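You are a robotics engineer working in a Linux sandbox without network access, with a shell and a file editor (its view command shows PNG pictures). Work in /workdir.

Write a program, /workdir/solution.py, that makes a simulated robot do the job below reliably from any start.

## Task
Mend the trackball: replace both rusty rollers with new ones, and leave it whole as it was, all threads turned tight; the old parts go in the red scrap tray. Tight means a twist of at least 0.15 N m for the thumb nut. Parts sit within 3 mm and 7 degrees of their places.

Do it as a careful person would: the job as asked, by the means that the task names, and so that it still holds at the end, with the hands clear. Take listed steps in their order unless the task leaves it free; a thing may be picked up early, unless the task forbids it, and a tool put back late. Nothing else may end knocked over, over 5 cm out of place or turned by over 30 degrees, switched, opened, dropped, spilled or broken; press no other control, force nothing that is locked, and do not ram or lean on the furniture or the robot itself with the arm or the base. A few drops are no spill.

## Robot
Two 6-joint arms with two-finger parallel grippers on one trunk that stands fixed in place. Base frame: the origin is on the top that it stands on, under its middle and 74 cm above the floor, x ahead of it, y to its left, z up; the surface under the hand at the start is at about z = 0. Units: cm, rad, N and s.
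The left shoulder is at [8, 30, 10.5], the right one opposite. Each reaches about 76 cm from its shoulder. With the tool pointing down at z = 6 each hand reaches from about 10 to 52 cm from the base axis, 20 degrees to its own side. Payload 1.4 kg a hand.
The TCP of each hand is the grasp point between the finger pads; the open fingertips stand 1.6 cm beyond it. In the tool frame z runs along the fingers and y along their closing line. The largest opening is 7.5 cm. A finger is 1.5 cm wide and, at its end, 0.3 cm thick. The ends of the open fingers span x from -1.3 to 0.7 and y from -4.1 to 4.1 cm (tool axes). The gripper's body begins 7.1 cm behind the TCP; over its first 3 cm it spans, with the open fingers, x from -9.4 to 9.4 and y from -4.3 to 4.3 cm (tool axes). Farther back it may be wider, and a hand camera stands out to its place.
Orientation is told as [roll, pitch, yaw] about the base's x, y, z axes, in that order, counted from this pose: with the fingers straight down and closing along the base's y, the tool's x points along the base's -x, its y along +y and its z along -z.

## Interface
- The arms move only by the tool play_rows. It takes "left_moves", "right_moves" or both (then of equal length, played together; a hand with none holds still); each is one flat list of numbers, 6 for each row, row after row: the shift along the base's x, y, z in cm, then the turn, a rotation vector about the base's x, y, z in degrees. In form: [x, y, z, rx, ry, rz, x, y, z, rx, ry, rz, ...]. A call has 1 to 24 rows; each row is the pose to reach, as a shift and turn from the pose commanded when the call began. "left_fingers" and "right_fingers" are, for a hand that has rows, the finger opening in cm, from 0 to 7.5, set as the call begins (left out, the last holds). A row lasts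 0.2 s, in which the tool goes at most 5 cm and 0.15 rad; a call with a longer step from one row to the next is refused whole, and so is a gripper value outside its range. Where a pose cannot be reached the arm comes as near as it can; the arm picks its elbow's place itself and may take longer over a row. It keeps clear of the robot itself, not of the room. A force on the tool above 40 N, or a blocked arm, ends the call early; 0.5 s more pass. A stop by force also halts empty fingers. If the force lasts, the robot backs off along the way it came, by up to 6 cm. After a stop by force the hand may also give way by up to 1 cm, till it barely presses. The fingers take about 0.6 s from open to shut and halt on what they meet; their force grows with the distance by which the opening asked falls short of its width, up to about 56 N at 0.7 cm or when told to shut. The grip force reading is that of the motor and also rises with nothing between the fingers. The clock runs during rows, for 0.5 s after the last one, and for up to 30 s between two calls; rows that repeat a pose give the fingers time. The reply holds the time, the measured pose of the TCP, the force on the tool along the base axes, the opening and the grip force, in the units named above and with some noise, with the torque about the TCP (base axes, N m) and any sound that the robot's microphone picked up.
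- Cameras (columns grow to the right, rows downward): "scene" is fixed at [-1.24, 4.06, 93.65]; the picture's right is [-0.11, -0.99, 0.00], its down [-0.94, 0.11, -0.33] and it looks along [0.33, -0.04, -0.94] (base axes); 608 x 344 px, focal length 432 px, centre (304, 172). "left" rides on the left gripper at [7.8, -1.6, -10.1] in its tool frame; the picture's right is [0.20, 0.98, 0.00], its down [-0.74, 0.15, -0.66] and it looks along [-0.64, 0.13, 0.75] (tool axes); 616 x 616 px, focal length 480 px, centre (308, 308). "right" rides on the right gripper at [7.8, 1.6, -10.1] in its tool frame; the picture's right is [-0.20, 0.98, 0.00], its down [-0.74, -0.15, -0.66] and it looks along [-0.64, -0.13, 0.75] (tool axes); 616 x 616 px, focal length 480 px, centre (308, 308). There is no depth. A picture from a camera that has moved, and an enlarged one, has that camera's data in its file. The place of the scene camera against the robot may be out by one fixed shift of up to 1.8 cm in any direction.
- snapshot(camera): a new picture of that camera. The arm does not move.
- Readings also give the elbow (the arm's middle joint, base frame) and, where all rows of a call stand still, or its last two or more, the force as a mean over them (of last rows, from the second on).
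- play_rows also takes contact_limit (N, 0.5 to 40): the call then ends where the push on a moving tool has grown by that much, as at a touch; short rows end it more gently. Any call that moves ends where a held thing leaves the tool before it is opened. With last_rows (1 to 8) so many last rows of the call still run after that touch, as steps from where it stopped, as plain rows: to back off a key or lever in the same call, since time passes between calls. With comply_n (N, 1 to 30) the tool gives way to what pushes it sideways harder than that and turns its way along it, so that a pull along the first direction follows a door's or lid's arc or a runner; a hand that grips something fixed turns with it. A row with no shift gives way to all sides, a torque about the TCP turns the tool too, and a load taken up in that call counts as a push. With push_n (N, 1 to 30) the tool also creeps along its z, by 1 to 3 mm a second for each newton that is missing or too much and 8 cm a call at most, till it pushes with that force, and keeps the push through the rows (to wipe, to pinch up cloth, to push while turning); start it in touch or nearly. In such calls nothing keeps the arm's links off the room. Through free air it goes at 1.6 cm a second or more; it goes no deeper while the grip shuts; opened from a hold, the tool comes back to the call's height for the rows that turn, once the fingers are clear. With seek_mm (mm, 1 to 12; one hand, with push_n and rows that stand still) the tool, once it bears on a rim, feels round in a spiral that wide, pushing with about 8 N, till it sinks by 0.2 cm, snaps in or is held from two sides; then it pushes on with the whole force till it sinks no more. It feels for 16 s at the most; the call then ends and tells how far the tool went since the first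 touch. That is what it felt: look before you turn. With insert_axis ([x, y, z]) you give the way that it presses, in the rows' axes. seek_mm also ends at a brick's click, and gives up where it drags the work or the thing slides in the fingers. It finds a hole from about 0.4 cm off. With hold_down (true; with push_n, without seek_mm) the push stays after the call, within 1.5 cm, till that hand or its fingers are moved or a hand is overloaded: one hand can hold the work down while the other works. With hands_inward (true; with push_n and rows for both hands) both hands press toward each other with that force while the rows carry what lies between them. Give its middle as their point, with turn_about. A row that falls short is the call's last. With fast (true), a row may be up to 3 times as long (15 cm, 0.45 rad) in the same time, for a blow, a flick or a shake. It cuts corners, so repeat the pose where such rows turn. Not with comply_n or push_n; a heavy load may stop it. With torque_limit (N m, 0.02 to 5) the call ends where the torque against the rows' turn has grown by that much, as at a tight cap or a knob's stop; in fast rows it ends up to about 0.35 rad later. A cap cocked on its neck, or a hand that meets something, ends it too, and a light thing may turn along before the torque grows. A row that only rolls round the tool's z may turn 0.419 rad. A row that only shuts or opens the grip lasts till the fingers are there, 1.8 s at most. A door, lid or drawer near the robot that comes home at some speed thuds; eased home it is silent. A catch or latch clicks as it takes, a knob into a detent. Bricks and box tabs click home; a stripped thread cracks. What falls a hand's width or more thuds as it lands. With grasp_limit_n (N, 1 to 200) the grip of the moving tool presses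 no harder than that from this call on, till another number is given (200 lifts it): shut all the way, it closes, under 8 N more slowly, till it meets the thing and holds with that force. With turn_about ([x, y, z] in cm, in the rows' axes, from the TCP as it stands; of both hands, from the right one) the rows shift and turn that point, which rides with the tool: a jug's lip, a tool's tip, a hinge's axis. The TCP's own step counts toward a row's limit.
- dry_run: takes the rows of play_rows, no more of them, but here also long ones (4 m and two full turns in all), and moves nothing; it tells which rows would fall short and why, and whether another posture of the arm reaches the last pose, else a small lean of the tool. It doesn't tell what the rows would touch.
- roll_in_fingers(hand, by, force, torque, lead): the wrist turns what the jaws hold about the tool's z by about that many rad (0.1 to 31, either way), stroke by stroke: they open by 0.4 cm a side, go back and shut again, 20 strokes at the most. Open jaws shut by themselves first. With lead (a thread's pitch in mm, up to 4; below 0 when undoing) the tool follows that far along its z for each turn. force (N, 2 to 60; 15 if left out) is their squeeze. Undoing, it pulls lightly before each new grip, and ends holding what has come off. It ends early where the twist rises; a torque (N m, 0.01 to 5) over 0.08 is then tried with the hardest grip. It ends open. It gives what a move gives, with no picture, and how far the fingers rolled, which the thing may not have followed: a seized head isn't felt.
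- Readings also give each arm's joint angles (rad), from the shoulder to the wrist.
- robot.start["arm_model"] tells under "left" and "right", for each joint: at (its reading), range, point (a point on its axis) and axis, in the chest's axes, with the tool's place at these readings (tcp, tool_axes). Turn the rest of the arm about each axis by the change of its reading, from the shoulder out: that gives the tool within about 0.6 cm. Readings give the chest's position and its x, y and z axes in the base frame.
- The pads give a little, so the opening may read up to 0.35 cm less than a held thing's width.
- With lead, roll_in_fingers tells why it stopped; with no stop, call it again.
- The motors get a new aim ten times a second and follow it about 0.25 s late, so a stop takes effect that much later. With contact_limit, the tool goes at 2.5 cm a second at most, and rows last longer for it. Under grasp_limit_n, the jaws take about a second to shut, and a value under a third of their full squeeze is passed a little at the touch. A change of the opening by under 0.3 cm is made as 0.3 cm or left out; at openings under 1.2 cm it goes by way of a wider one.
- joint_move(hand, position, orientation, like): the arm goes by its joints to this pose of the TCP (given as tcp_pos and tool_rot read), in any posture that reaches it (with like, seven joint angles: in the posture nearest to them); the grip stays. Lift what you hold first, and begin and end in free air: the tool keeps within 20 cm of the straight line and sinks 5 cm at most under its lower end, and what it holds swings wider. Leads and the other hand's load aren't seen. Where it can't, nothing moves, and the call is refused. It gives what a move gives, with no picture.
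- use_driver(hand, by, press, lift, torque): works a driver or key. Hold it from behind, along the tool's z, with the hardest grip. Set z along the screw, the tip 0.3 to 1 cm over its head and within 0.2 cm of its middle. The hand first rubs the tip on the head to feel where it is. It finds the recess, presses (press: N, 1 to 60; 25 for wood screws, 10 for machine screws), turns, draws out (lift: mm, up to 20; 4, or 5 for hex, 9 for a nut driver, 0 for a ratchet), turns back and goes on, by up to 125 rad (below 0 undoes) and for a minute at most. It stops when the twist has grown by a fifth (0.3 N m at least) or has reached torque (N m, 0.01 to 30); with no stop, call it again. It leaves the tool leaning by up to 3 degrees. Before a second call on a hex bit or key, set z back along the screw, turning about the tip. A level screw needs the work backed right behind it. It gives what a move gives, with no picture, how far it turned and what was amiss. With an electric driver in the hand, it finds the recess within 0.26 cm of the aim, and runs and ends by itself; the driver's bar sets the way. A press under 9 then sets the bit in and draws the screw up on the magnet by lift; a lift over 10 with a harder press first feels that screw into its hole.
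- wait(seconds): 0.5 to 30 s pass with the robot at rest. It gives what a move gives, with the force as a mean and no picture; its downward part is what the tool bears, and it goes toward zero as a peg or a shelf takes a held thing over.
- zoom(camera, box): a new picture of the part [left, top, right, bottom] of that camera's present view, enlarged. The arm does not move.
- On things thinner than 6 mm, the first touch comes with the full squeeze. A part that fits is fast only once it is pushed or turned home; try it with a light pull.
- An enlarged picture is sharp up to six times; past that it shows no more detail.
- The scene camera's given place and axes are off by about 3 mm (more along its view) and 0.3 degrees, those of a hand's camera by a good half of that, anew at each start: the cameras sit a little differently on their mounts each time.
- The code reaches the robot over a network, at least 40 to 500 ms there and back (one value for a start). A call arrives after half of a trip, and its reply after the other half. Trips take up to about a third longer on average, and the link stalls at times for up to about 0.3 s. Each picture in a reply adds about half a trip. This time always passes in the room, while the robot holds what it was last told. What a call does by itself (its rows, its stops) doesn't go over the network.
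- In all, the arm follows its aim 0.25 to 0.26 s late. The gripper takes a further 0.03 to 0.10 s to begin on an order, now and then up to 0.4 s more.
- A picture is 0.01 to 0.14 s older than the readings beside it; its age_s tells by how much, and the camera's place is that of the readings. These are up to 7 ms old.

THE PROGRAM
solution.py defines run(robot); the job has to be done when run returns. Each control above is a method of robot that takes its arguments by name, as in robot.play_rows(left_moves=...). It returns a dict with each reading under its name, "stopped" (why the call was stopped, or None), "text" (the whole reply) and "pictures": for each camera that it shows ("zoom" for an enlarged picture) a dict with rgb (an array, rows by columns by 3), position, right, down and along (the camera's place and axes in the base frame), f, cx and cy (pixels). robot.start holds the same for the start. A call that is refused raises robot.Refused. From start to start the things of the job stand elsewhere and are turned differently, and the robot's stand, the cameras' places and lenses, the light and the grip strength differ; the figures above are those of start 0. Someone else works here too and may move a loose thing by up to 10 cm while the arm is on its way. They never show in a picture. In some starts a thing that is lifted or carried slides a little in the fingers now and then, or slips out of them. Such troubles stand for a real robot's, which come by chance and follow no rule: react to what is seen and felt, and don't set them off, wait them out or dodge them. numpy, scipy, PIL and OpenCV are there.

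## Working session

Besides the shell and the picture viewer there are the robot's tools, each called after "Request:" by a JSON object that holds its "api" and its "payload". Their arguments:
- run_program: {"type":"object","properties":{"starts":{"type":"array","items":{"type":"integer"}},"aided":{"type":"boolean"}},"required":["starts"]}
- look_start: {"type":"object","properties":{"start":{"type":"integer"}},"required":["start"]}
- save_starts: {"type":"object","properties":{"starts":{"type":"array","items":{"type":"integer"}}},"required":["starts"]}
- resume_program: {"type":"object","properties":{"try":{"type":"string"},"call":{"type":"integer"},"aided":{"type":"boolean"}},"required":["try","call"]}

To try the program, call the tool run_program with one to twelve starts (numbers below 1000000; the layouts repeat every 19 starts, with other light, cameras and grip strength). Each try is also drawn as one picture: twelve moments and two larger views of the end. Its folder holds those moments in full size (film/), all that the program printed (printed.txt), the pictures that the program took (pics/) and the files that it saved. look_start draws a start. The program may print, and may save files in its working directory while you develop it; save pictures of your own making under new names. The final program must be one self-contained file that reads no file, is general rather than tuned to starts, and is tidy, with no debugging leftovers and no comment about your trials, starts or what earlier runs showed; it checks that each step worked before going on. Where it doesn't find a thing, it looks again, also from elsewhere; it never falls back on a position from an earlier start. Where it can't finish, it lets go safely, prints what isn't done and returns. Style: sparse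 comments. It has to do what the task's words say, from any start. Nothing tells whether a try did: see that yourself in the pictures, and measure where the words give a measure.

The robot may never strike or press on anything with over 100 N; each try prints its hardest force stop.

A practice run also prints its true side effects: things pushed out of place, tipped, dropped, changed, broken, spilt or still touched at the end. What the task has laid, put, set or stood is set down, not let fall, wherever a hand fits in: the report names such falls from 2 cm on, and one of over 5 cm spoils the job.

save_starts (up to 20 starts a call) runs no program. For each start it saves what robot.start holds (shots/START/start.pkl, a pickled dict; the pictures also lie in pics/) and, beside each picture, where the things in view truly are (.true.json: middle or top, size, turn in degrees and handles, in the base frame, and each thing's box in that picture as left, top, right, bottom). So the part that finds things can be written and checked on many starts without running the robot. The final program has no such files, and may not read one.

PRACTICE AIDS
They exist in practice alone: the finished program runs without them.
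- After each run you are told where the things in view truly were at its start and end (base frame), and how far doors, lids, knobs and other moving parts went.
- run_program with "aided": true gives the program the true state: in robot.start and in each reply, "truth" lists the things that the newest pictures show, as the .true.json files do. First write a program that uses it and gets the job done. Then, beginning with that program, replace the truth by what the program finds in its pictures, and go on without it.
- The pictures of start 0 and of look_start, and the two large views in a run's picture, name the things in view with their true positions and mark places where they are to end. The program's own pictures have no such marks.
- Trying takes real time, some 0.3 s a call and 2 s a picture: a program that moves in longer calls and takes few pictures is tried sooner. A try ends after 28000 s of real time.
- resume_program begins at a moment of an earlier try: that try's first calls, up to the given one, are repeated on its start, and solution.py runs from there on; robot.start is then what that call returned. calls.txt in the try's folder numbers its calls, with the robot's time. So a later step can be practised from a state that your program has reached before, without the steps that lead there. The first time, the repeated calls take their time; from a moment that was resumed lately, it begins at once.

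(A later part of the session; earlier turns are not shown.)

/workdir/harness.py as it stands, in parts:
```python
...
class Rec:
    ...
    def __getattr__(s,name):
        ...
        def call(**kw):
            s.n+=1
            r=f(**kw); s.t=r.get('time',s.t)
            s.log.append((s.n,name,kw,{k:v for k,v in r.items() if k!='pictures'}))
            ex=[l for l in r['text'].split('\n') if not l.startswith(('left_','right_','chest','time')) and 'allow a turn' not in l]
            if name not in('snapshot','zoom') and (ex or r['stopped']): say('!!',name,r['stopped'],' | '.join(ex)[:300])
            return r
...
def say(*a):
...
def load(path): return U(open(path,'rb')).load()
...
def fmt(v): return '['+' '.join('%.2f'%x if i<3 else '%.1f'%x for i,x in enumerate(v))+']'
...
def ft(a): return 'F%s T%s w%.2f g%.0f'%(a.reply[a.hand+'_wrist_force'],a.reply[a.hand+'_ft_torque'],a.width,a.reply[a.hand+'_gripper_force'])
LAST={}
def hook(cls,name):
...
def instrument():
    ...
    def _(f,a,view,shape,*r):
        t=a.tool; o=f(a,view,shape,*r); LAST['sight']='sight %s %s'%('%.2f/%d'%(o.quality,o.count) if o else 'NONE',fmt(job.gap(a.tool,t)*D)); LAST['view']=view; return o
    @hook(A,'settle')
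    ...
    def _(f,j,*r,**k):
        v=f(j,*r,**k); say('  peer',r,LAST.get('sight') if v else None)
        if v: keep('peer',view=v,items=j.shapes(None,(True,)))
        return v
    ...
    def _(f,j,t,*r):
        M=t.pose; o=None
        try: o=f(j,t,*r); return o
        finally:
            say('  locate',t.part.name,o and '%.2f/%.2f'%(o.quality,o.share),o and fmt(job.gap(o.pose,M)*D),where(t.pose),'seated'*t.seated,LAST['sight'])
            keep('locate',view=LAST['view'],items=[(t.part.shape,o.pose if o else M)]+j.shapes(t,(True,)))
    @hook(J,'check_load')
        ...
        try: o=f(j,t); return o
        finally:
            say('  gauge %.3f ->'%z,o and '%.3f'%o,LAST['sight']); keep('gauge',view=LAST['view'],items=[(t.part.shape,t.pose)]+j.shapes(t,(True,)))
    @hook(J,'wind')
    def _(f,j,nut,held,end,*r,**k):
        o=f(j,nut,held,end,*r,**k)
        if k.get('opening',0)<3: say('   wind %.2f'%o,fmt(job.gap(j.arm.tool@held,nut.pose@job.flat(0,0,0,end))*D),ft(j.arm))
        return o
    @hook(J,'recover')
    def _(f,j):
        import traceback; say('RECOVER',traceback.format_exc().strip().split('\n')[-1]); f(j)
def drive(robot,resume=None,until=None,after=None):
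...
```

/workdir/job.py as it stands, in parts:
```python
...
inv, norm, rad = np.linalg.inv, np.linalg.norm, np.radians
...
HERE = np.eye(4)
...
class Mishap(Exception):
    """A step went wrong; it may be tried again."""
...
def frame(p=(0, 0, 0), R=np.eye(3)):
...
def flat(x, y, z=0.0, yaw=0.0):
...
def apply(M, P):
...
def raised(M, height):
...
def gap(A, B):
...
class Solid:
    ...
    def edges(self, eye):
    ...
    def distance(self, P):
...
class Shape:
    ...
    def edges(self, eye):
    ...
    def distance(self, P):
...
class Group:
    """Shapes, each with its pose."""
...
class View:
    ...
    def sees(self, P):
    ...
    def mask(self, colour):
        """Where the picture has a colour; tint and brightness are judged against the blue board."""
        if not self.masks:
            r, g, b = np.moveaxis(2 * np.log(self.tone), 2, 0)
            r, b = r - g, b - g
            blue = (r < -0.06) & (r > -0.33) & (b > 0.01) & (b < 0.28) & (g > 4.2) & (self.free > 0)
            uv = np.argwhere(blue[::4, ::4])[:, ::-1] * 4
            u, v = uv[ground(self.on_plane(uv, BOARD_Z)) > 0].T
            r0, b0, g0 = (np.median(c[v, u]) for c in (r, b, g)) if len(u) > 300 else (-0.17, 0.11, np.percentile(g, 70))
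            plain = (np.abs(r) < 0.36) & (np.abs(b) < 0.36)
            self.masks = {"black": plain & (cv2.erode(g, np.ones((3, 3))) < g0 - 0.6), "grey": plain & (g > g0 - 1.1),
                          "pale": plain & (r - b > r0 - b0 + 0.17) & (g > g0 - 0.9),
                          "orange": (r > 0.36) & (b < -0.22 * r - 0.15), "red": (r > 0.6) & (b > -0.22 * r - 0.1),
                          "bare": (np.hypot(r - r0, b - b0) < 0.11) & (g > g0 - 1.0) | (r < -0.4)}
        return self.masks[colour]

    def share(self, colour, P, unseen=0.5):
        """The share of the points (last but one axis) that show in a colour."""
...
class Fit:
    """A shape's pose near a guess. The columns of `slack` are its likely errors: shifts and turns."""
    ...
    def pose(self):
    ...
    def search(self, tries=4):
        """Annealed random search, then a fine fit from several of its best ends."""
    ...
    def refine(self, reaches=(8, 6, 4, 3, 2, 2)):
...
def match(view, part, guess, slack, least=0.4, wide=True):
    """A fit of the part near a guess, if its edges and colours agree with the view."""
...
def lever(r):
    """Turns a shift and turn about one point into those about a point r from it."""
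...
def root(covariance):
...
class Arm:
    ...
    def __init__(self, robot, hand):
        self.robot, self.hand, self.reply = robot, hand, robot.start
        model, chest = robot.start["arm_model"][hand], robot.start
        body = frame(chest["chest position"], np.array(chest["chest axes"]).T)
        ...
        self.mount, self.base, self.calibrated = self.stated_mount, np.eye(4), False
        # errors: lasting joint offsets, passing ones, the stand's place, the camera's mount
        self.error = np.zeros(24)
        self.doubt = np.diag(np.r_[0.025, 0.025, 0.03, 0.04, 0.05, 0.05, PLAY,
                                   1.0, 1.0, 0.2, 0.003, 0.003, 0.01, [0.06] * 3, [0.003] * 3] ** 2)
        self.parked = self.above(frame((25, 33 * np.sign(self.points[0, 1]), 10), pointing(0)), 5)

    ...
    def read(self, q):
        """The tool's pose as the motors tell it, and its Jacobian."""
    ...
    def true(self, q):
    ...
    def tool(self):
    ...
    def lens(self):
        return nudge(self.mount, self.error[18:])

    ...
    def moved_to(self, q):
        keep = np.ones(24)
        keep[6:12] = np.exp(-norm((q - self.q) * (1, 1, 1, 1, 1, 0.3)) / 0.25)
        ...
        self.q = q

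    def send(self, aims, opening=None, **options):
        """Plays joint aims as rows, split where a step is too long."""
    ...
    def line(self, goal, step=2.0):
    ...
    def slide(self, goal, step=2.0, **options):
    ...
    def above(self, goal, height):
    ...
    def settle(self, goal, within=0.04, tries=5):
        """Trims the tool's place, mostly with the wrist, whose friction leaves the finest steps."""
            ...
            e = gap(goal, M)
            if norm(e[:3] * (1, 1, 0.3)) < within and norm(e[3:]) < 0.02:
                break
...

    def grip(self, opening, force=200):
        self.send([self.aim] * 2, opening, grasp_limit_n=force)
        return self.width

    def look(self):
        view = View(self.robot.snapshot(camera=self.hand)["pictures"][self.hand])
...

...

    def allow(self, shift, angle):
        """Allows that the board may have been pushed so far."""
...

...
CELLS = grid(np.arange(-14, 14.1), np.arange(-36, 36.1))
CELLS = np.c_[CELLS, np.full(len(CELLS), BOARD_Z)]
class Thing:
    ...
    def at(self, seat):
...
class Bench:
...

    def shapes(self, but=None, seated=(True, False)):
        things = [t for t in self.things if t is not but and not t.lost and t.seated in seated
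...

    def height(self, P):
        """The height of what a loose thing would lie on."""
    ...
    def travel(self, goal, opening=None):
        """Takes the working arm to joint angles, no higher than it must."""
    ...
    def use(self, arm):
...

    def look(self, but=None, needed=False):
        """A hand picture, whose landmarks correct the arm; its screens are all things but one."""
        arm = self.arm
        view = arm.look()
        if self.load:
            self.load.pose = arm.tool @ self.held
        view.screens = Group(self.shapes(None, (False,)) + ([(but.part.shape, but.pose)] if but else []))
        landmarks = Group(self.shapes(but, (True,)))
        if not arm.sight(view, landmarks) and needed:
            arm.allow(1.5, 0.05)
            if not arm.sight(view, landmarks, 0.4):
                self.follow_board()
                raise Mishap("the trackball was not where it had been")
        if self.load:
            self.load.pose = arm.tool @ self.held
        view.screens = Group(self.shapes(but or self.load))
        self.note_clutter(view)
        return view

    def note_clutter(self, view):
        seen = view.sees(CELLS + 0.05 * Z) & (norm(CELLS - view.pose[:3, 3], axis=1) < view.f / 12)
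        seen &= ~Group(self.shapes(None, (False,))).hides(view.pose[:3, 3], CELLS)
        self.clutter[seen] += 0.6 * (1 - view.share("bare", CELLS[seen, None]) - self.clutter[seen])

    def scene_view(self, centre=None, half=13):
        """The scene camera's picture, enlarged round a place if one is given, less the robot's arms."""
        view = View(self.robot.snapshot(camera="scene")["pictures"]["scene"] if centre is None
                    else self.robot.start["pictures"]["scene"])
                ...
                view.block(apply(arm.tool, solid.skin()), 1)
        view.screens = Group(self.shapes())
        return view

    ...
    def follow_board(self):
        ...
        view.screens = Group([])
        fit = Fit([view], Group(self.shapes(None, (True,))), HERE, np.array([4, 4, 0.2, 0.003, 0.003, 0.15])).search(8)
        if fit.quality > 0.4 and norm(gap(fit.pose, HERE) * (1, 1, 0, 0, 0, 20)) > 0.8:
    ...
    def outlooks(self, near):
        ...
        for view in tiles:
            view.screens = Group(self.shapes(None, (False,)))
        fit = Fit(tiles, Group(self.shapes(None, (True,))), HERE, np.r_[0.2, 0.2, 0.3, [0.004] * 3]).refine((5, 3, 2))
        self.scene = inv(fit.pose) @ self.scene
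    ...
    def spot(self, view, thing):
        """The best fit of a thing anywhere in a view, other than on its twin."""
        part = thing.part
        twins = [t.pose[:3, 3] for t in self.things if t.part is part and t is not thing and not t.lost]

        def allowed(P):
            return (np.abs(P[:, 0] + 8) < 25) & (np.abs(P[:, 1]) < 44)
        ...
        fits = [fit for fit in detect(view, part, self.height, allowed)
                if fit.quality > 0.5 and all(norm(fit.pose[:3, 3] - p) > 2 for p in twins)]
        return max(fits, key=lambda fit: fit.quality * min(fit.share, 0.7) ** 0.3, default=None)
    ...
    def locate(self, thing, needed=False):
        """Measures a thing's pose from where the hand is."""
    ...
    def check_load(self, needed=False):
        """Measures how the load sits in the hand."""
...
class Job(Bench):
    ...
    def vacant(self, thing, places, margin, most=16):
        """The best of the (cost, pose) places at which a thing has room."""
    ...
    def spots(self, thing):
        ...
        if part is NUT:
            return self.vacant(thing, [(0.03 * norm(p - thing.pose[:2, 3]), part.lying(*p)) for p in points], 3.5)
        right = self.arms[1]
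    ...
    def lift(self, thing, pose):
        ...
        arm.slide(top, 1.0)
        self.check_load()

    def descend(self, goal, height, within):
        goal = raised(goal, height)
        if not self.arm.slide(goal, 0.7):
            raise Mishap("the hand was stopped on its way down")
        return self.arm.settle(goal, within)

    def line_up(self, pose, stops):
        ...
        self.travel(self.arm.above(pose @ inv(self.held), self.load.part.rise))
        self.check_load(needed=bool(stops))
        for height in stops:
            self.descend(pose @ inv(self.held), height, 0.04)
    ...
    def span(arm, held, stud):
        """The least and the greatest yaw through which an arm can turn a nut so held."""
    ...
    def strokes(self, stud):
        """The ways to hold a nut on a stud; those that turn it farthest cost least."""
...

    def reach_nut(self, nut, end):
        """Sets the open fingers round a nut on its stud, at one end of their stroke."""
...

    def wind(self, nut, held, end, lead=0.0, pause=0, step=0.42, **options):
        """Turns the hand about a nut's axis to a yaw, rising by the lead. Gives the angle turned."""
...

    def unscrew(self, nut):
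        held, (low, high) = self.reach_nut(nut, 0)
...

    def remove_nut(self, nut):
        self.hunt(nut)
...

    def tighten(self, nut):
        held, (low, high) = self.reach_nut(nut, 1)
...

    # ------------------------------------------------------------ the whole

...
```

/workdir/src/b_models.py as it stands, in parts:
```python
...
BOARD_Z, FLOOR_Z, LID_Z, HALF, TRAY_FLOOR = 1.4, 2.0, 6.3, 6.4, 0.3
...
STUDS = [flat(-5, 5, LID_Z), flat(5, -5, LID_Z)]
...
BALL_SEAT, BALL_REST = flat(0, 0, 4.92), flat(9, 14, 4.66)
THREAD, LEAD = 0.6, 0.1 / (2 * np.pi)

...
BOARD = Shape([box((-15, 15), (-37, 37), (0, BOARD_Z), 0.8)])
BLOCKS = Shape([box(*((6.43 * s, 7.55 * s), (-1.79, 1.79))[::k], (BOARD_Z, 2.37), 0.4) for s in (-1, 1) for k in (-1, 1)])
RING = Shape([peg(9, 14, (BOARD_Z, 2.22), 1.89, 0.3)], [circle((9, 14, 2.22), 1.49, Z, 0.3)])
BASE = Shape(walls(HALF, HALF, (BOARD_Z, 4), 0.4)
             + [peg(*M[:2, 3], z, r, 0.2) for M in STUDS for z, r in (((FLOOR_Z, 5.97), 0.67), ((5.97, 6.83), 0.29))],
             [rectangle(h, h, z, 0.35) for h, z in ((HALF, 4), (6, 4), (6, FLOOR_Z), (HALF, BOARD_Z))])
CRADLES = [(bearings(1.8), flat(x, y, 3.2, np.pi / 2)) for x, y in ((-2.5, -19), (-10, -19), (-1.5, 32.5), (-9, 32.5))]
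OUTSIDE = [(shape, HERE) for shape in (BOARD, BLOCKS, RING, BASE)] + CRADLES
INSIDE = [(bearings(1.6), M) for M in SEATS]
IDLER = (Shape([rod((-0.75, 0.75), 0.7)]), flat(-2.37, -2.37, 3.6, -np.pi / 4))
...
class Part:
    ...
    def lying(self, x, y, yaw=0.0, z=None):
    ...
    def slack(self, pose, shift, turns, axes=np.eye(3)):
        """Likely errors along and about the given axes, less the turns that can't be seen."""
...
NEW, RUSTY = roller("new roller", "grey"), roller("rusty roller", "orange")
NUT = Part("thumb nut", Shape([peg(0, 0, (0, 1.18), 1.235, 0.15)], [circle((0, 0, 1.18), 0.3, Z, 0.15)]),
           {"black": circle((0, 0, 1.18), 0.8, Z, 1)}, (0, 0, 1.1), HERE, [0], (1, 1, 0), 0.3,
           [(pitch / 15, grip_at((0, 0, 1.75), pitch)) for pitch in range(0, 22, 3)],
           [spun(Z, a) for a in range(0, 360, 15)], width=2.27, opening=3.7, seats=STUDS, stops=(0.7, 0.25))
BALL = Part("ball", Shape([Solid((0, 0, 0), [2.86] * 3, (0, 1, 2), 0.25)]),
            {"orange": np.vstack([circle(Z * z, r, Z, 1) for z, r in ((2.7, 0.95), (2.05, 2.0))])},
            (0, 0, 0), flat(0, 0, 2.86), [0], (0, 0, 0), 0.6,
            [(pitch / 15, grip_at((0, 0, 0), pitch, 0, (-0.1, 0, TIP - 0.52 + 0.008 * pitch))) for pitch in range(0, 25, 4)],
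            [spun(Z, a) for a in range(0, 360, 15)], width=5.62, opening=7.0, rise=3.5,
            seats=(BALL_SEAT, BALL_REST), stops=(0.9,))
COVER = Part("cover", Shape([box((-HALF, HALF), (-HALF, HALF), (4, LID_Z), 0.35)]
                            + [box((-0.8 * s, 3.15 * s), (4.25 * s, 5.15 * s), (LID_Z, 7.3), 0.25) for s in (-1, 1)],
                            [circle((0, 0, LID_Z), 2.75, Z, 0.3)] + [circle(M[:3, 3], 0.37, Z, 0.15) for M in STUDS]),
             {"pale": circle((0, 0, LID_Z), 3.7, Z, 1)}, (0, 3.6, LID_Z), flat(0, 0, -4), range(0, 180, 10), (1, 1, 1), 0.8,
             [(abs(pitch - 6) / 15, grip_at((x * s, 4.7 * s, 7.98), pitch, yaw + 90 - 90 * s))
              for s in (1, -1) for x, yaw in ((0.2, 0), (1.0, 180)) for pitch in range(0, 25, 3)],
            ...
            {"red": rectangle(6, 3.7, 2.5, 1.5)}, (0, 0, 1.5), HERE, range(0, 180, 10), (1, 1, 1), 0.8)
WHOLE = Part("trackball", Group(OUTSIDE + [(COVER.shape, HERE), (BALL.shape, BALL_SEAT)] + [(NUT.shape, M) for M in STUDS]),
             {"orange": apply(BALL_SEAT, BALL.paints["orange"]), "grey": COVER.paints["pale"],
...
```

```bash
cd /workdir; python - <<'E'
def edit(p,*pairs):
    s=open(p).read()
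    for a,b in pairs:
        assert s.count(a)==1,(p,a,s.count(a))
        s=s.replace(a,b)
    open(p,'w').write(s)
open('ed.py','w').write('''def edit(p,*pairs):
    p='/workdir/'+p; s=open(p).read()
    for a,b in pairs:
        assert s.count(a)==1,(p,a,s.count(a))
        s=s.replace(a,b)
    open(p,'w').write(s)
def swap(p,a,b,new):
    p='/workdir/'+p; s=open(p).read(); i=s.index(a); j=s.index(b,i) if b else len(s); open(p,'w').write(s[:i]+new+s[j:])
''')
from ed import *
edit('src/b_models.py',
 ("OUTSIDE = [(shape, HERE) for shape in (BOARD, BLOCKS, RING, BASE)] + CRADLES","AROUND = [(shape, HERE) for shape in (BOARD, BLOCKS, RING)] + CRADLES"),
 ("Group(OUTSIDE + [(COVER.shape, HERE), (BALL.shape, BALL_SEAT)] + [(NUT.shape, M) for M in STUDS])","Group(AROUND + [(BASE, HERE), (COVER.shape, HERE), (BALL.shape, BALL_SEAT)]\n                                + [(NUT.shape, M) for M in STUDS])"))
edit('src/c_view.py',
 ('''"black": plain & (cv2.erode(g, np.ones((3, 3))) < g0 - 0.6), "grey": plain & (g > g0 - 1.1),''',
  '''"black": (np.abs(r - 0.2) < 0.56) & (np.abs(b) < 0.3) & (cv2.erode(g, np.ones((3, 3))) < g0 - 0.6),
                          "grey": plain & (g > g0 - 1.1),'''))
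edit('src/d_arm.py',
 ("the stand's place, the camera's mount","the stand's place, the camera's mount, the case's play"),
 ("self.error = np.zeros(24)","self.error = np.zeros(27)"),
 ("[0.06] * 3, [0.003] * 3] ** 2)","[0.06] * 3, [0.003] * 3, 0.04, 0.04, 0.004] ** 2)"),
 ("self.error[18:])","self.error[18:24])"),("keep = np.ones(24)","keep = np.ones(27)"),
 ("            if norm(e[:3] * (1, 1, 0.3)) < within and norm(e[3:]) < 0.02:","            if norm(e[:3] * (1, 1, 0.3)) < within and norm(e[3:]) < 0.02 or norm(e[:3]) > 0.8:"),
 ("self.send([self.aim] * 2, opening, grasp_limit_n=force)","self.send([self.q + self.lag.mean(0)] * 2, opening, grasp_limit_n=force)"))
swap('src/d_arm.py','    def allow(',None,'''    def allow(self, shift, angle, play=False):
        """Allows that the board may have been pushed so far, or the case within its play on the board."""
        H = np.zeros((27, 3))
        H[[12, 13, 17, 24, 25, 26], [0, 1, 2] * 2] = np.outer((1, play), (shift, shift, angle)).ravel()
        H[12:14, 2] = np.cross(Z * angle, self.base[:3, 3])[:2]
        self.doubt += H @ H.T

    def sensitivity(self, on_board):
        """How landmarks seem to shift and turn about their origin with each of the errors."""
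        M, J = self.true(self.q)
        eye = (M @ self.lens)[:3, 3]
        J = lever(-M[:3, 3]) @ J
        return np.c_[-J, -J, -lever(-self.base[:3, 3]), -lever(-eye) @ np.kron(np.eye(2), M[:3, :3]),
                     np.eye(6)[:, [0, 1, 5]] * on_board]

    def sight(self, view, shape, on_board, least=0.35):
        """Fits landmarks in the view and corrects the arm and the view by them. None if they aren't seen."""
        H, guess = self.sensitivity(on_board), flat(*self.error[24:26], 0, self.error[26]) if on_board else HERE
        expected = H @ self.doubt @ H.T
        loose = expected + np.diag(np.r_[[0.05] * 3, [0.002] * 3] ** 2)
        fit = Fit([view], shape, guess, root(loose))
        if len(view.edges(shape, guess)) < 40:
            return None
        if norm(loose[:3, :3]) < 0.3 ** 2:
            fit.refine()
        if fit.quality < 0.5:
            fit = Fit([view], shape, guess, root(2 * loose)).search()
        if fit.quality < least or fit.count < 40:
            return None
        prior = inv(fit.slack @ fit.slack.T)
        learnt = inv(fit.covariance) - prior
        noise = inv(learnt + 1e-3 * prior)
        seen = noise @ inv(fit.covariance) @ gap(fit.pose, guess)
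        gain = self.doubt @ H.T @ inv(expected + noise)
        self.error += gain @ seen
        self.doubt = (np.eye(27) - gain @ H) @ self.doubt
        view.pose = self.tool @ self.lens
        return fit
''')
swap('src/e_bench.py','    def shapes(','    def height(','''    def case(self, but=None):
        """The base and what is seated in it."""
        things = [t for t in self.things if t.seated and t is not but and not t.at(BALL_REST)
                  and not (self.cover.seated and t.part in (NEW, RUSTY))]
        return [(BASE, HERE)] + ([] if self.cover.seated else INSIDE) + [(t.part.shape, t.pose) for t in things]

    def loose(self, but=None):
        things = [t for t in self.things if t is not but and not t.lost and (not t.seated or t.at(BALL_REST))]
        return [(t.part.shape, t.pose) for t in things] + ([] if self.cover.seated else [IDLER])

    def shapes(self, but=None):
        return AROUND + self.case(but) + self.loose(but)

''')
swap('src/e_bench.py','    def look(','    def scene_view(','''    def look(self, but=None, needed=False):
        """A hand picture, whose landmarks correct the arm; its screens are all things but one."""
        arm = self.arm
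        view, case = arm.look(), self.case(but)
        if self.load:
            self.load.pose = arm.tool @ self.held
        others = self.loose() + ([(but.part.shape, but.pose)] if but and but.seated else [])
        view.screens = Group(others + AROUND)
        if not arm.sight(view, Group(case), False) and needed:
            arm.allow(1.5, 0.05)
            if not arm.sight(view, Group(case), False, 0.45):
                self.follow_board()
                raise Mishap("the trackball was not where it had been")
        view.screens = Group(others + case)
        arm.sight(view, Group(AROUND), True)
        if self.load:
            self.load.pose = arm.tool @ self.held
        self.note_clutter(view)
        view.screens = Group(self.shapes(but))
        return view

    def note_clutter(self, view):
        view.screens = Group(self.shapes())
        seen = view.sees(CELLS + 0.05 * Z) & (norm(CELLS - view.pose[:3, 3], axis=1) < view.f / 12)
        self.clutter[seen] += 0.6 * (1 - view.share("bare", CELLS[seen, None]) - self.clutter[seen])

''')
edit('src/e_bench.py',
 ("Fit([view], Group(self.shapes(None, (True,))), HERE, np.array([4","Fit([view], Group(AROUND + self.case()), HERE, np.array([4"),
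 ("            view.screens = Group(self.shapes(None, (False,)))\n        fit = Fit(tiles, Group(self.shapes(None, (True,))), HERE","            view.screens = Group(self.loose())\n        fit = Fit(tiles, Group(AROUND + self.case()), HERE"),
 ("            view.screens = Group(self.shapes())\n            self.note_clutter(view)","            self.note_clutter(view)"),
 ('''        twins = [t.pose[:3, 3] for t in self.things if t.part is part and t is not thing and not t.lost]

''','\n'),
 ('''if fit.quality > 0.5 and all(norm(fit.pose[:3, 3] - p) > 2 for p in twins)]''',
  '''if fit.quality > 0.52 and fit.share > 0.4
                and (part is COVER or np.mean(view.screens.distance(apply(fit.pose, part.shape.skin)) < -0.25) < 0.1)
                and all(norm(fit.pose[:3, 3] - p) > 2 for p in taken)]'''),
 ('''        def allowed(P):''','''        taken = [t.pose[:3, 3] for t in self.things if t.part is part and t is not thing and not t.lost]

        def allowed(P):'''),
 ('''other than on its twin."""
        part = thing.part

''','''other than where something else is."""
        part = thing.part
'''))
edit('src/f_job.py',
 ('''            return self.vacant(thing, [(0.03 * norm(p - thing.pose[:2, 3]), part.lying(*p)) for p in points], 3.5)''',
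  '''            places = self.vacant(thing, [(0.03 * norm(p - thing.pose[:2, 3]), part.lying(*p)) for p in points], 3.5, 6)
            return [(cost + 4 * drop, raised(pose, drop)) for cost, pose in places for drop in (0, 0.25, 0.5)]'''),
 ('''        if not self.arm.slide(goal, 0.7):
            raise Mishap("the hand was stopped on its way down")
        return self.arm.settle(goal, within)''','''        if not self.arm.slide(goal, 0.7) or norm(self.arm.settle(goal, within)[:3]) > 0.6:
            raise Mishap("the hand was stopped on its way down")'''))
swap('src/f_job.py','    def reach_nut(','    def wind(','''    def reach_nut(self, nut):
        """Sets the open fingers round a nut on its stud. Gives the hold and the ends of the stroke."""
        for _ in range(2):
            _, arm, held = min(self.strokes(nut.pose), key=lambda way: way[0] + 0.4 * (way[1] is not self.arm))
            self.use(arm)
        yaws = self.span(arm, held, nut.pose)
        grasp = flat(0, 0, 0, np.mean(yaws)) @ inv(held)
        self.travel(arm.above(nut.pose @ grasp, 2.5), NUT.opening)
        self.gauge(nut)
        self.descend(nut.pose @ grasp, 1.2, 0.15)
        self.descend(nut.pose @ grasp, 0, 0.2)
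        return held, *yaws

    def gauge(self, nut):
        """Measures how far a nut stands above the cover."""
        view = self.look(nut, True)
        fit = match(view, NUT, nut.pose, np.array([0.03, 0.03, 0.2, 0.01, 0.01, 1e-3]), 0.45)
        if fit:
            nut.pose = raised(nut.pose, fit.pose[2, 3] - nut.pose[2, 3])
        else:
            self.locate(nut)
        if not nut.seated:
            raise Mishap("a nut is not on its stud")
        return nut.pose[2, 3] - LID_Z

    def wind_back(self, nut, held, yaw, measure):
        """Opens the fingers and takes them back round a nut for the next stroke."""
        self.wind(nut, held, yaw, 0, 2, opening=NUT.opening, grasp_limit_n=200)
        for arm in self.arms:
            arm.allow(0.015, 0.004, play=True)
        if measure:
            self.gauge(nut)
        self.arm.settle(nut.pose @ flat(0, 0, 0, yaw) @ inv(held), 0.1, 3)
        return nut.pose[2, 3] - LID_Z

''')
swap('src/f_job.py','    def unscrew(','    def remove_nut(','''    def stud_from_hand(self, nut):
        view = self.arm.look()
        view.screens = Group(self.loose() + AROUND + [(NUT.shape, raised(nut.pose, h)) for h in (0, 0.5)])
        fit = Fit([view], Group(self.case(nut)), HERE, np.r_[[0.2] * 3, [0.015] * 3]).search()
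        return apply(inv(self.arm.tool) @ fit.pose, nut.pose[:3, 3])

    def is_free(self, nut):
        """Pulls lightly on a gripped nut and sees whether the case stays behind."""
        arm = self.arm
        start, before = arm.tool, self.stud_from_hand(nut)
        for _ in range(3):
            if gap(arm.tool, start)[2] < 0.3:
                arm.send([arm.aim + arm.line(raised(arm.tool, 0.35))[-1] - arm.q])
        if self.stud_from_hand(nut)[2] - before[2] > 0.18:
            return True
        arm.slide(start, learn=False)
        return False

    def unscrew(self, nut):
        held, low, high = self.reach_nut(nut)
        for count in range(30):
            height = self.wind_back(nut, held, low, count % 3 == 1 or nut.pose[2, 3] > LID_Z + THREAD - 0.2)
            grasp = inv(self.arm.tool) @ nut.pose @ flat(0, 0, 0, low)
            self.wind(nut, held, high, LEAD, 2, opening=1.6 if height < 0.05 else 2.0)
            if nut.pose[2, 3] > LID_Z + THREAD - 0.04 and self.is_free(nut):
                self.arm.grip(0, NUT.force)
                return self.lift(nut, self.arm.tool @ frame(grasp[:3, 3] * (1, 0, 1), held[:3, :3]))
        raise Mishap("a nut does not come off")

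''')
swap('src/f_job.py','    def tighten(','    # ------------------------------------------------------------ the whole','''    def run_down(self, nut):
        held, low, high = self.reach_nut(nut)
        for count in range(30):
            height = self.wind_back(nut, held, high, count % 3 == 1 or nut.pose[2, 3] < LID_Z + 0.2)
            if height < 0.04 + (high - low) * LEAD:
                return held, low, high
            self.wind(nut, held, low, LEAD, 2, opening=2.0)
        raise Mishap("a nut does not run down its thread")

''')
edit('src/b_models.py',("THREAD, LEAD = 0.6,","THREAD, LEAD = 0.56,"))
edit('src/f_job.py',("        self.check_load(needed=bool(stops))\n","        self.check_load()\n"))
edit('harness.py',("'chest','time'))","'chest','time','stops so far'))"),
 ('''LAST['sight']='sight %s %s'%('%.2f/%d'%(o.quality,o.count) if o else 'NONE',fmt(job.gap(a.tool,t)*D));''',
  '''LAST['sight']=(LAST.get('sight','')+' ar ' if r[0] else 'case ')+('%.2f/%d'%(o.quality,o.count)+fmt(job.gap(a.tool,t)*D) if o else '-');'''),
 ("    @hook(J,'recover')","""    @hook(J,'stud_from_hand')
    def _(f,j,nut):
        o=f(j,nut); say('   stud',o,tool(j.arm.tool),ft(j.arm)); return o
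    @hook(J,'recover')"""))
s=open('harness.py').read().replace("j.shapes(None,(True,))","j.case()+job.AROUND").replace("j.shapes(t,(True,))","j.case(t)+job.AROUND"); open('harness.py','w').write(s)
E
./build.sh; cat > solution.py <<'E'
import sys; sys.path.insert(0,'/workdir')
from harness import *
def run(robot):
    drive(robot)
E
python t4.py 5 | tail -3; python -m pyflakes job.py 2>/dev/null | head
```

```text
     A 1.1 r y-248 l3>y90 l10@(3,0) | B 1.1 r y-248 l3>y0 l10@(0,3) | relay 1.0 r y-248 l3>y58 l3@(-12,-6)
     | A 1.2 r y-265 l5>y90 l10@(3,0) | B 1.2 r y-265 l5>y0 l10@(0,3) | relay 1.1 r y-265 l5>y58 l3@(-12,-6)
     1s
```

Request:
{"api": "run_program", "payload": {"starts": [3,11,13,7]}}

```text
start 3: the program ran to its end; ended at 554 s after 389 calls; force stops 0; side effects: none; picture: runs/014_start3/film.png
truly, at the start (base frame, cm): new roller middle [23.8, 1.6, 2.4], turned 78.0 degrees; new roller middle [25.5, -26.7, 2.4], turned -58.0 degrees; ball middle [36.3, 2.6, 4.9], turned -90.0 degrees; trackball cover middle [36.3, 2.6, 5.7], turned -90.0 degrees; thumb nut middle [31.3, 7.6, 6.9], turned -90.0 degrees; thumb nut middle [41.3, -2.4, 6.9], turned -90.0 degrees; red scrap tray top [44.8, -20.4, 1.8], turned 90.0 degrees; scrap tray middle [44.8, -20.4, 2.7], turned -90.0 degrees; trackball base middle [36.3, 2.6, 4.2], turned -90.0 degrees; trackball project board middle [36.3, 2.6, 1.6], turned -90.0 degrees; patch lead middle [25.5, 52.5, 0.3]; phono plug middle [34.8, 57.3, 0.6], turned -90.0 degrees; trackball leaflet middle [62.4, 3.5, 13.3], turned -91.0 degrees; phono plug middle [34.8, 61.5, 0.6], turned -90.0 degrees; patch lead middle [25.5, 59.4, 0.3]
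truly, at the end (base frame, cm): new roller middle [35.6, 5.8, 3.6], turned 180.0 degrees; new roller middle [39.5, 1.9, 3.6], turned -90.0 degrees; ball middle [45.3, 16.6, 4.7], turned -60.0 degrees; trackball cover middle [34.4, 24.6, 3.1], turned -90.0 degrees; thumb nut middle [32.3, 14.6, 2.0], turned 153.0 degrees; thumb nut middle [36.2, -9.4, 2.0], turned 69.0 degrees; rusty roller middle [44.8, -23.6, 2.8], turned 179.0 degrees; rusty roller middle [44.9, -17.6, 2.9], turned 178.0 degrees; red scrap tray top [44.8, -20.4, 1.8], turned 90.0 degrees; scrap tray middle [44.8, -20.4, 2.7], turned -90.0 degrees; patch lead middle [25.5, 59.4, 0.3]; phono plug middle [34.8, 61.5, 0.6], turned -90.0 degrees; trackball base middle [36.3, 2.6, 4.2], turned -90.0 degrees; trackball project board middle [36.3, 2.6, 1.6], turned -90.0 degrees
remove_nut: a nut is not on its stud
remove_nut: a thumb nut has moved
seat: the trackball was not where it had been
seat: the trackball was not where it had been
seat: the trackball was not where it had been
seat: the trackball was not where it had been
seat: the trackball was not where it had been
seat: the trackball was not where it had been
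seat: the trackball was not where it had been
arness.py", line 135, in drive
    say('STEP',k,name); j.attempt(step,*things)
                        ~~~~~~~~~^^^^^^^^^^^^^^
  File "/workdir/job.py", line 1516, in attempt
    return step(*things)
  File "/workdir/job.py", line 1326, in seat
    self.take(thing, [(0, seat)], ways)
    ~~~~~~~~~^^^^^^^^^^^^^^^^^^^^^^^^^^
  File "/workdir/job.py", line 1267, in take
    self.locate(thing, thing.seated)
    ~~~~~~~~~~~^^^^^^^^^^^^^^^^^^^^^
  File "/workdir/harness.py", line 69, in w
    def w(*a,**k): return g(f,*a,**k)
                          ~^^^^^^^^^^
  File "/workdir/harness.py", line 98, in _
    try: o=f(j,t,*r); return o
           ~^^^^^^^^
  File "/workdir/job.py", line 1144, in locate
    view = self.look(thing, needed)
  File "/workdir/job.py", line 1034, in look
    raise Mishap("the trackball was not where it had been")
job.Mishap: the trackball was not where it had been

end step 10 calls 389 sim 554 wall 596 cpu 70

start 11: the program ran to its end; ended at 405 s after 232 calls; force stops 0; side effects: none; picture: runs/014_start11/film.png
truly, at the start (base frame, cm): new roller middle [30.8, 9.2, 2.4], turned 80.0 degrees; new roller middle [20.1, -15.6, 1.8], turned 132.0 degrees; ball middle [36.3, -2.4, 4.9], turned -90.0 degrees; trackball cover middle [36.3, -2.4, 5.7], turned -90.0 degrees; thumb nut middle [31.3, 2.6, 6.9], turned -90.0 degrees; thumb nut middle [41.3, -7.4, 6.9], turned -90.0 degrees; red scrap tray top [44.8, -25.4, 1.8], turned 90.0 degrees; scrap tray middle [44.8, -25.4, 2.7], turned -90.0 degrees; monitor plug middle [35.1, 45.3, 0.6], turned -90.0 degrees; monitor plug middle [35.1, 49.5, 0.6], turned -90.0 degrees; patch lead middle [25.5, 47.5, 0.3]; phono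 plug middle [34.8, 52.3, 0.6], turned -90.0 degrees; trackball base middle [36.3, -2.4, 4.2], turned -90.0 degrees; phono plug middle [34.8, 56.5, 0.6], turned -90.0 degrees; trackball project board middle [36.3, -2.4, 1.6], turned -90.0 degrees; patch lead middle [25.5, 54.4, 0.3]
truly, at the end (base frame, cm): new roller middle [30.8, 9.2, 2.5], turned 80.0 degrees; new roller middle [20.1, -15.6, 1.8], turned 132.0 degrees; ball middle [36.3, -2.4, 4.9], turned -90.0 degrees; trackball cover middle [36.2, -2.5, 5.7], turned -89.0 degrees; thumb nut middle [24.1, 1.4, 2.0], turned 175.0 degrees; thumb nut middle [36.3, -14.3, 2.0], turned 165.0 degrees; rusty roller middle [39.6, -3.1, 3.6], turned -90.0 degrees; patch lead middle [25.5, 47.5, 0.3]; monitor plug middle [35.1, 49.5, 0.6], turned -90.0 degrees; scrap tray middle [44.8, -25.4, 2.7], turned -90.0 degrees; patch lead middle [25.5, 54.4, 0.3]; trackball base middle [36.3, -2.4, 4.2], turned -90.0 degrees; trackball project board middle [36.3, -2.4, 1.6], turned -90.0 degrees
set_aside: the trackball was not where it had been
set_aside: the trackball was not where it had been
set_aside: the trackball was not where it had been
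set_aside: the trackball was not where it had been
set_aside: the trackball was not where it had been
set_aside: the trackball was not where it had been
set_aside: the trackball was not where it had been
s.py", line 135, in drive
    say('STEP',k,name); j.attempt(step,*things)
                        ~~~~~~~~~^^^^^^^^^^^^^^
  File "/workdir/job.py", line 1516, in attempt
    return step(*things)
  File "/workdir/job.py", line 1320, in set_aside
    self.take(thing, self.spots(thing))
    ~~~~~~~~~^^^^^^^^^^^^^^^^^^^^^^^^^^
  File "/workdir/job.py", line 1267, in take
    self.locate(thing, thing.seated)
    ~~~~~~~~~~~^^^^^^^^^^^^^^^^^^^^^
  File "/workdir/harness.py", line 69, in w
    def w(*a,**k): return g(f,*a,**k)
                          ~^^^^^^^^^^
  File "/workdir/harness.py", line 98, in _
    try: o=f(j,t,*r); return o
           ~^^^^^^^^
  File "/workdir/job.py", line 1144, in locate
    view = self.look(thing, needed)
  File "/workdir/job.py", line 1034, in look
    raise Mishap("the trackball was not where it had been")
job.Mishap: the trackball was not where it had been

end step 4 calls 232 sim 405 wall 451 cpu 67

start 13: the program ran to its end; ended at 546 s after 367 calls; force stops 0; side effects: none; picture: runs/014_start13/film.png
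truly, at the start (base frame, cm): new roller middle [19.4, -7.4, 1.7], turned -138.0 degrees; new roller middle [24.2, -17.9, 2.4], turned -14.0 degrees; ball middle [36.3, 7.6, 4.9], turned -90.0 degrees; trackball cover middle [36.3, 7.6, 5.7], turned -90.0 degrees; thumb nut middle [31.3, 12.6, 6.9], turned -90.0 degrees; thumb nut middle [41.3, 2.6, 6.9], turned -90.0 degrees; red scrap tray top [44.8, -15.4, 1.8], turned 90.0 degrees; scrap tray middle [44.8, -15.4, 2.7], turned -90.0 degrees; trackball base middle [36.3, 7.6, 4.2], turned -90.0 degrees; trackball project board middle [36.3, 7.6, 1.6], turned -90.0 degrees; trackball leaflet middle [61.3, 7.6, 13.3], turned -90.0 degrees; monitor plug middle [35.1, 59.5, 0.6], turned -90.0 degrees; patch lead middle [25.5, 57.5, 0.3]; phono plug middle [34.8, 62.3, 0.6], turned -90.0 degrees; phono plug middle [34.8, 66.5, 0.6], turned -90.0 degrees; patch lead middle [25.5, 64.4, 0.3]
truly, at the end (base frame, cm): new roller middle [15.9, -2.1, 1.1], turned -170.0 degrees; new roller middle [39.7, 6.9, 3.6], turned -90.0 degrees; ball middle [45.3, 21.6, 4.7], turned -58.0 degrees; trackball cover middle [34.4, 23.7, 3.1], turned -90.0 degrees; thumb nut middle [24.4, 11.8, 2.0], turned -146.0 degrees; rusty roller middle [44.7, -17.9, 2.9], turned 177.0 degrees; rusty roller middle [44.9, -12.3, 2.9], turned 179.0 degrees; red scrap tray top [44.8, -15.4, 1.8], turned 90.0 degrees; trackball base middle [36.3, 7.6, 4.2], turned -90.0 degrees; trackball project board middle [36.3, 7.6, 1.6], turned -90.0 degrees; trackball leaflet middle [61.3, 7.6, 13.3], turned -90.0 degrees; scrap tray middle [44.8, -15.4, 2.7], turned -90.0 degrees; monitor plug middle [35.1, 55.3, 0.6], turned -90.0 degrees; patch lead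 middle [25.5, 57.5, 0.3]; monitor plug middle [35.1, 59.5, 0.6], turned -90.0 degrees; phono plug middle [34.8, 62.3, 0.6], turned -90.0 degrees
scrap: the hand was stopped on its way down
fit_roller: no hand can get at a new roller
fit_roller: no hand can get at a new roller
fit_roller: no hand can get at a new roller
fit_roller: no hand can get at a new roller
fit_roller: no hand can get at a new roller
fit_roller: no hand can get at a new roller
fit_roller: no hand can get at a new roller
Traceback (most recent call last):
  File "/workdir/harness.py", line 135, in drive
    say('STEP',k,name); j.attempt(step,*things)
                        ~~~~~~~~~^^^^^^^^^^^^^^
  File "/workdir/job.py", line 1516, in attempt
    return step(*things)
  File "/workdir/job.py", line 1361, in fit_roller
    self.set_aside(self.load or rollers[0])
    ~~~~~~~~~~~~~~^^^^^^^^^^^^^^^^^^^^^^^^^
  File "/workdir/job.py", line 1320, in set_aside
    self.take(thing, self.spots(thing))
    ~~~~~~~~~^^^^^^^^^^^^^^^^^^^^^^^^^^
  File "/workdir/job.py", line 1262, in take
    raise Mishap(f"no hand can get at a {part.name}")
job.Mishap: no hand can get at a new roller

end step 9 calls 367 sim 546 wall 586 cpu 65

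start 7: the program ran to its end; ended at 703 s after 383 calls; force stops 0; side effects: none; picture: runs/014_start7/film.png
truly, at the start (base frame, cm): new roller middle [18.7, 6.8, 2.4], turned 152.0 degrees; new roller middle [21.2, 14.5, 2.4], turned 106.0 degrees; ball middle [31.3, 7.6, 4.9], turned -90.0 degrees; trackball cover middle [31.3, 7.6, 5.7], turned -90.0 degrees; thumb nut middle [26.3, 12.6, 6.9], turned -90.0 degrees; thumb nut middle [36.3, 2.6, 6.9], turned -90.0 degrees; red scrap tray top [39.8, -15.4, 1.8], turned 90.0 degrees; scrap tray middle [39.8, -15.4, 2.7], turned -90.0 degrees; trackball base middle [31.3, 7.6, 4.2], turned -90.0 degrees; trackball project board middle [31.3, 7.6, 1.6], turned -90.0 degrees; trackball leaflet middle [57.2, 6.4, 13.3], turned -89.0 degrees; monitor plug middle [30.1, 55.3, 0.6], turned -90.0 degrees; monitor plug middle [30.1, 59.5, 0.6], turned -90.0 degrees; patch lead middle [20.5, 57.5, 0.3]; phono plug middle [29.8, 62.3, 0.6], turned -90.0 degrees; phono plug middle [29.8, 66.5, 0.6], turned -90.0 degrees
truly, at the end (base frame, cm): new roller middle [34.7, 7.0, 3.6], turned -90.0 degrees; new roller middle [30.7, 11.0, 3.6], turned -180.0 degrees; ball middle [40.3, 21.6, 4.7], turned -59.0 degrees; trackball cover middle [26.3, 28.6, 3.1], turned -90.0 degrees; thumb nut middle [27.3, 19.7, 2.0], turned 174.0 degrees; thumb nut middle [27.3, -4.2, 2.0], turned 154.0 degrees; rusty roller middle [39.8, -18.5, 2.8], turned 180.0 degrees; rusty roller middle [39.8, -12.7, 2.8], turned 180.0 degrees; red scrap tray top [39.8, -15.4, 1.8], turned 90.0 degrees; scrap tray middle [39.8, -15.4, 2.7], turned -90.0 degrees; trackball base middle [31.3, 7.6, 4.2], turned -90.0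 degrees; trackball project board middle [31.3, 7.6, 1.6], turned -90.0 degrees; monitor plug middle [30.1, 59.5, 0.6], turned -90.0 degrees; phono plug middle [29.8, 62.3, 0.6], turned -90.0 degrees; patch lead middle [20.5, 64.4, 0.3]; phono plug middle [29.8, 66.5, 0.6], turned -90.0 degrees
set_aside: the trackball was not where it had been
seat: the trackball was not where it had been
seat: the trackball was not where it had been
seat: the trackball was not where it had been
seat: the trackball was not where it had been
seat: the trackball was not where it had been
seat: the trackball was not where it had been
seat: the trackball was not where it had been
arness.py", line 135, in drive
    say('STEP',k,name); j.attempt(step,*things)
                        ~~~~~~~~~^^^^^^^^^^^^^^
  File "/workdir/job.py", line 1516, in attempt
    return step(*things)
  File "/workdir/job.py", line 1326, in seat
    self.take(thing, [(0, seat)], ways)
    ~~~~~~~~~^^^^^^^^^^^^^^^^^^^^^^^^^^
  File "/workdir/job.py", line 1267, in take
    self.locate(thing, thing.seated)
    ~~~~~~~~~~~^^^^^^^^^^^^^^^^^^^^^
  File "/workdir/harness.py", line 69, in w
    def w(*a,**k): return g(f,*a,**k)
                          ~^^^^^^^^^^
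  File "/workdir/harness.py", line 98, in _
    try: o=f(j,t,*r); return o
           ~^^^^^^^^
  File "/workdir/job.py", line 1144, in locate
    view = self.look(thing, needed)
  File "/workdir/job.py", line 1034, in look
    raise Mishap("the trackball was not where it had been")
job.Mishap: the trackball was not where it had been

end step 10 calls 383 sim 702 wall 706 cpu 75
```

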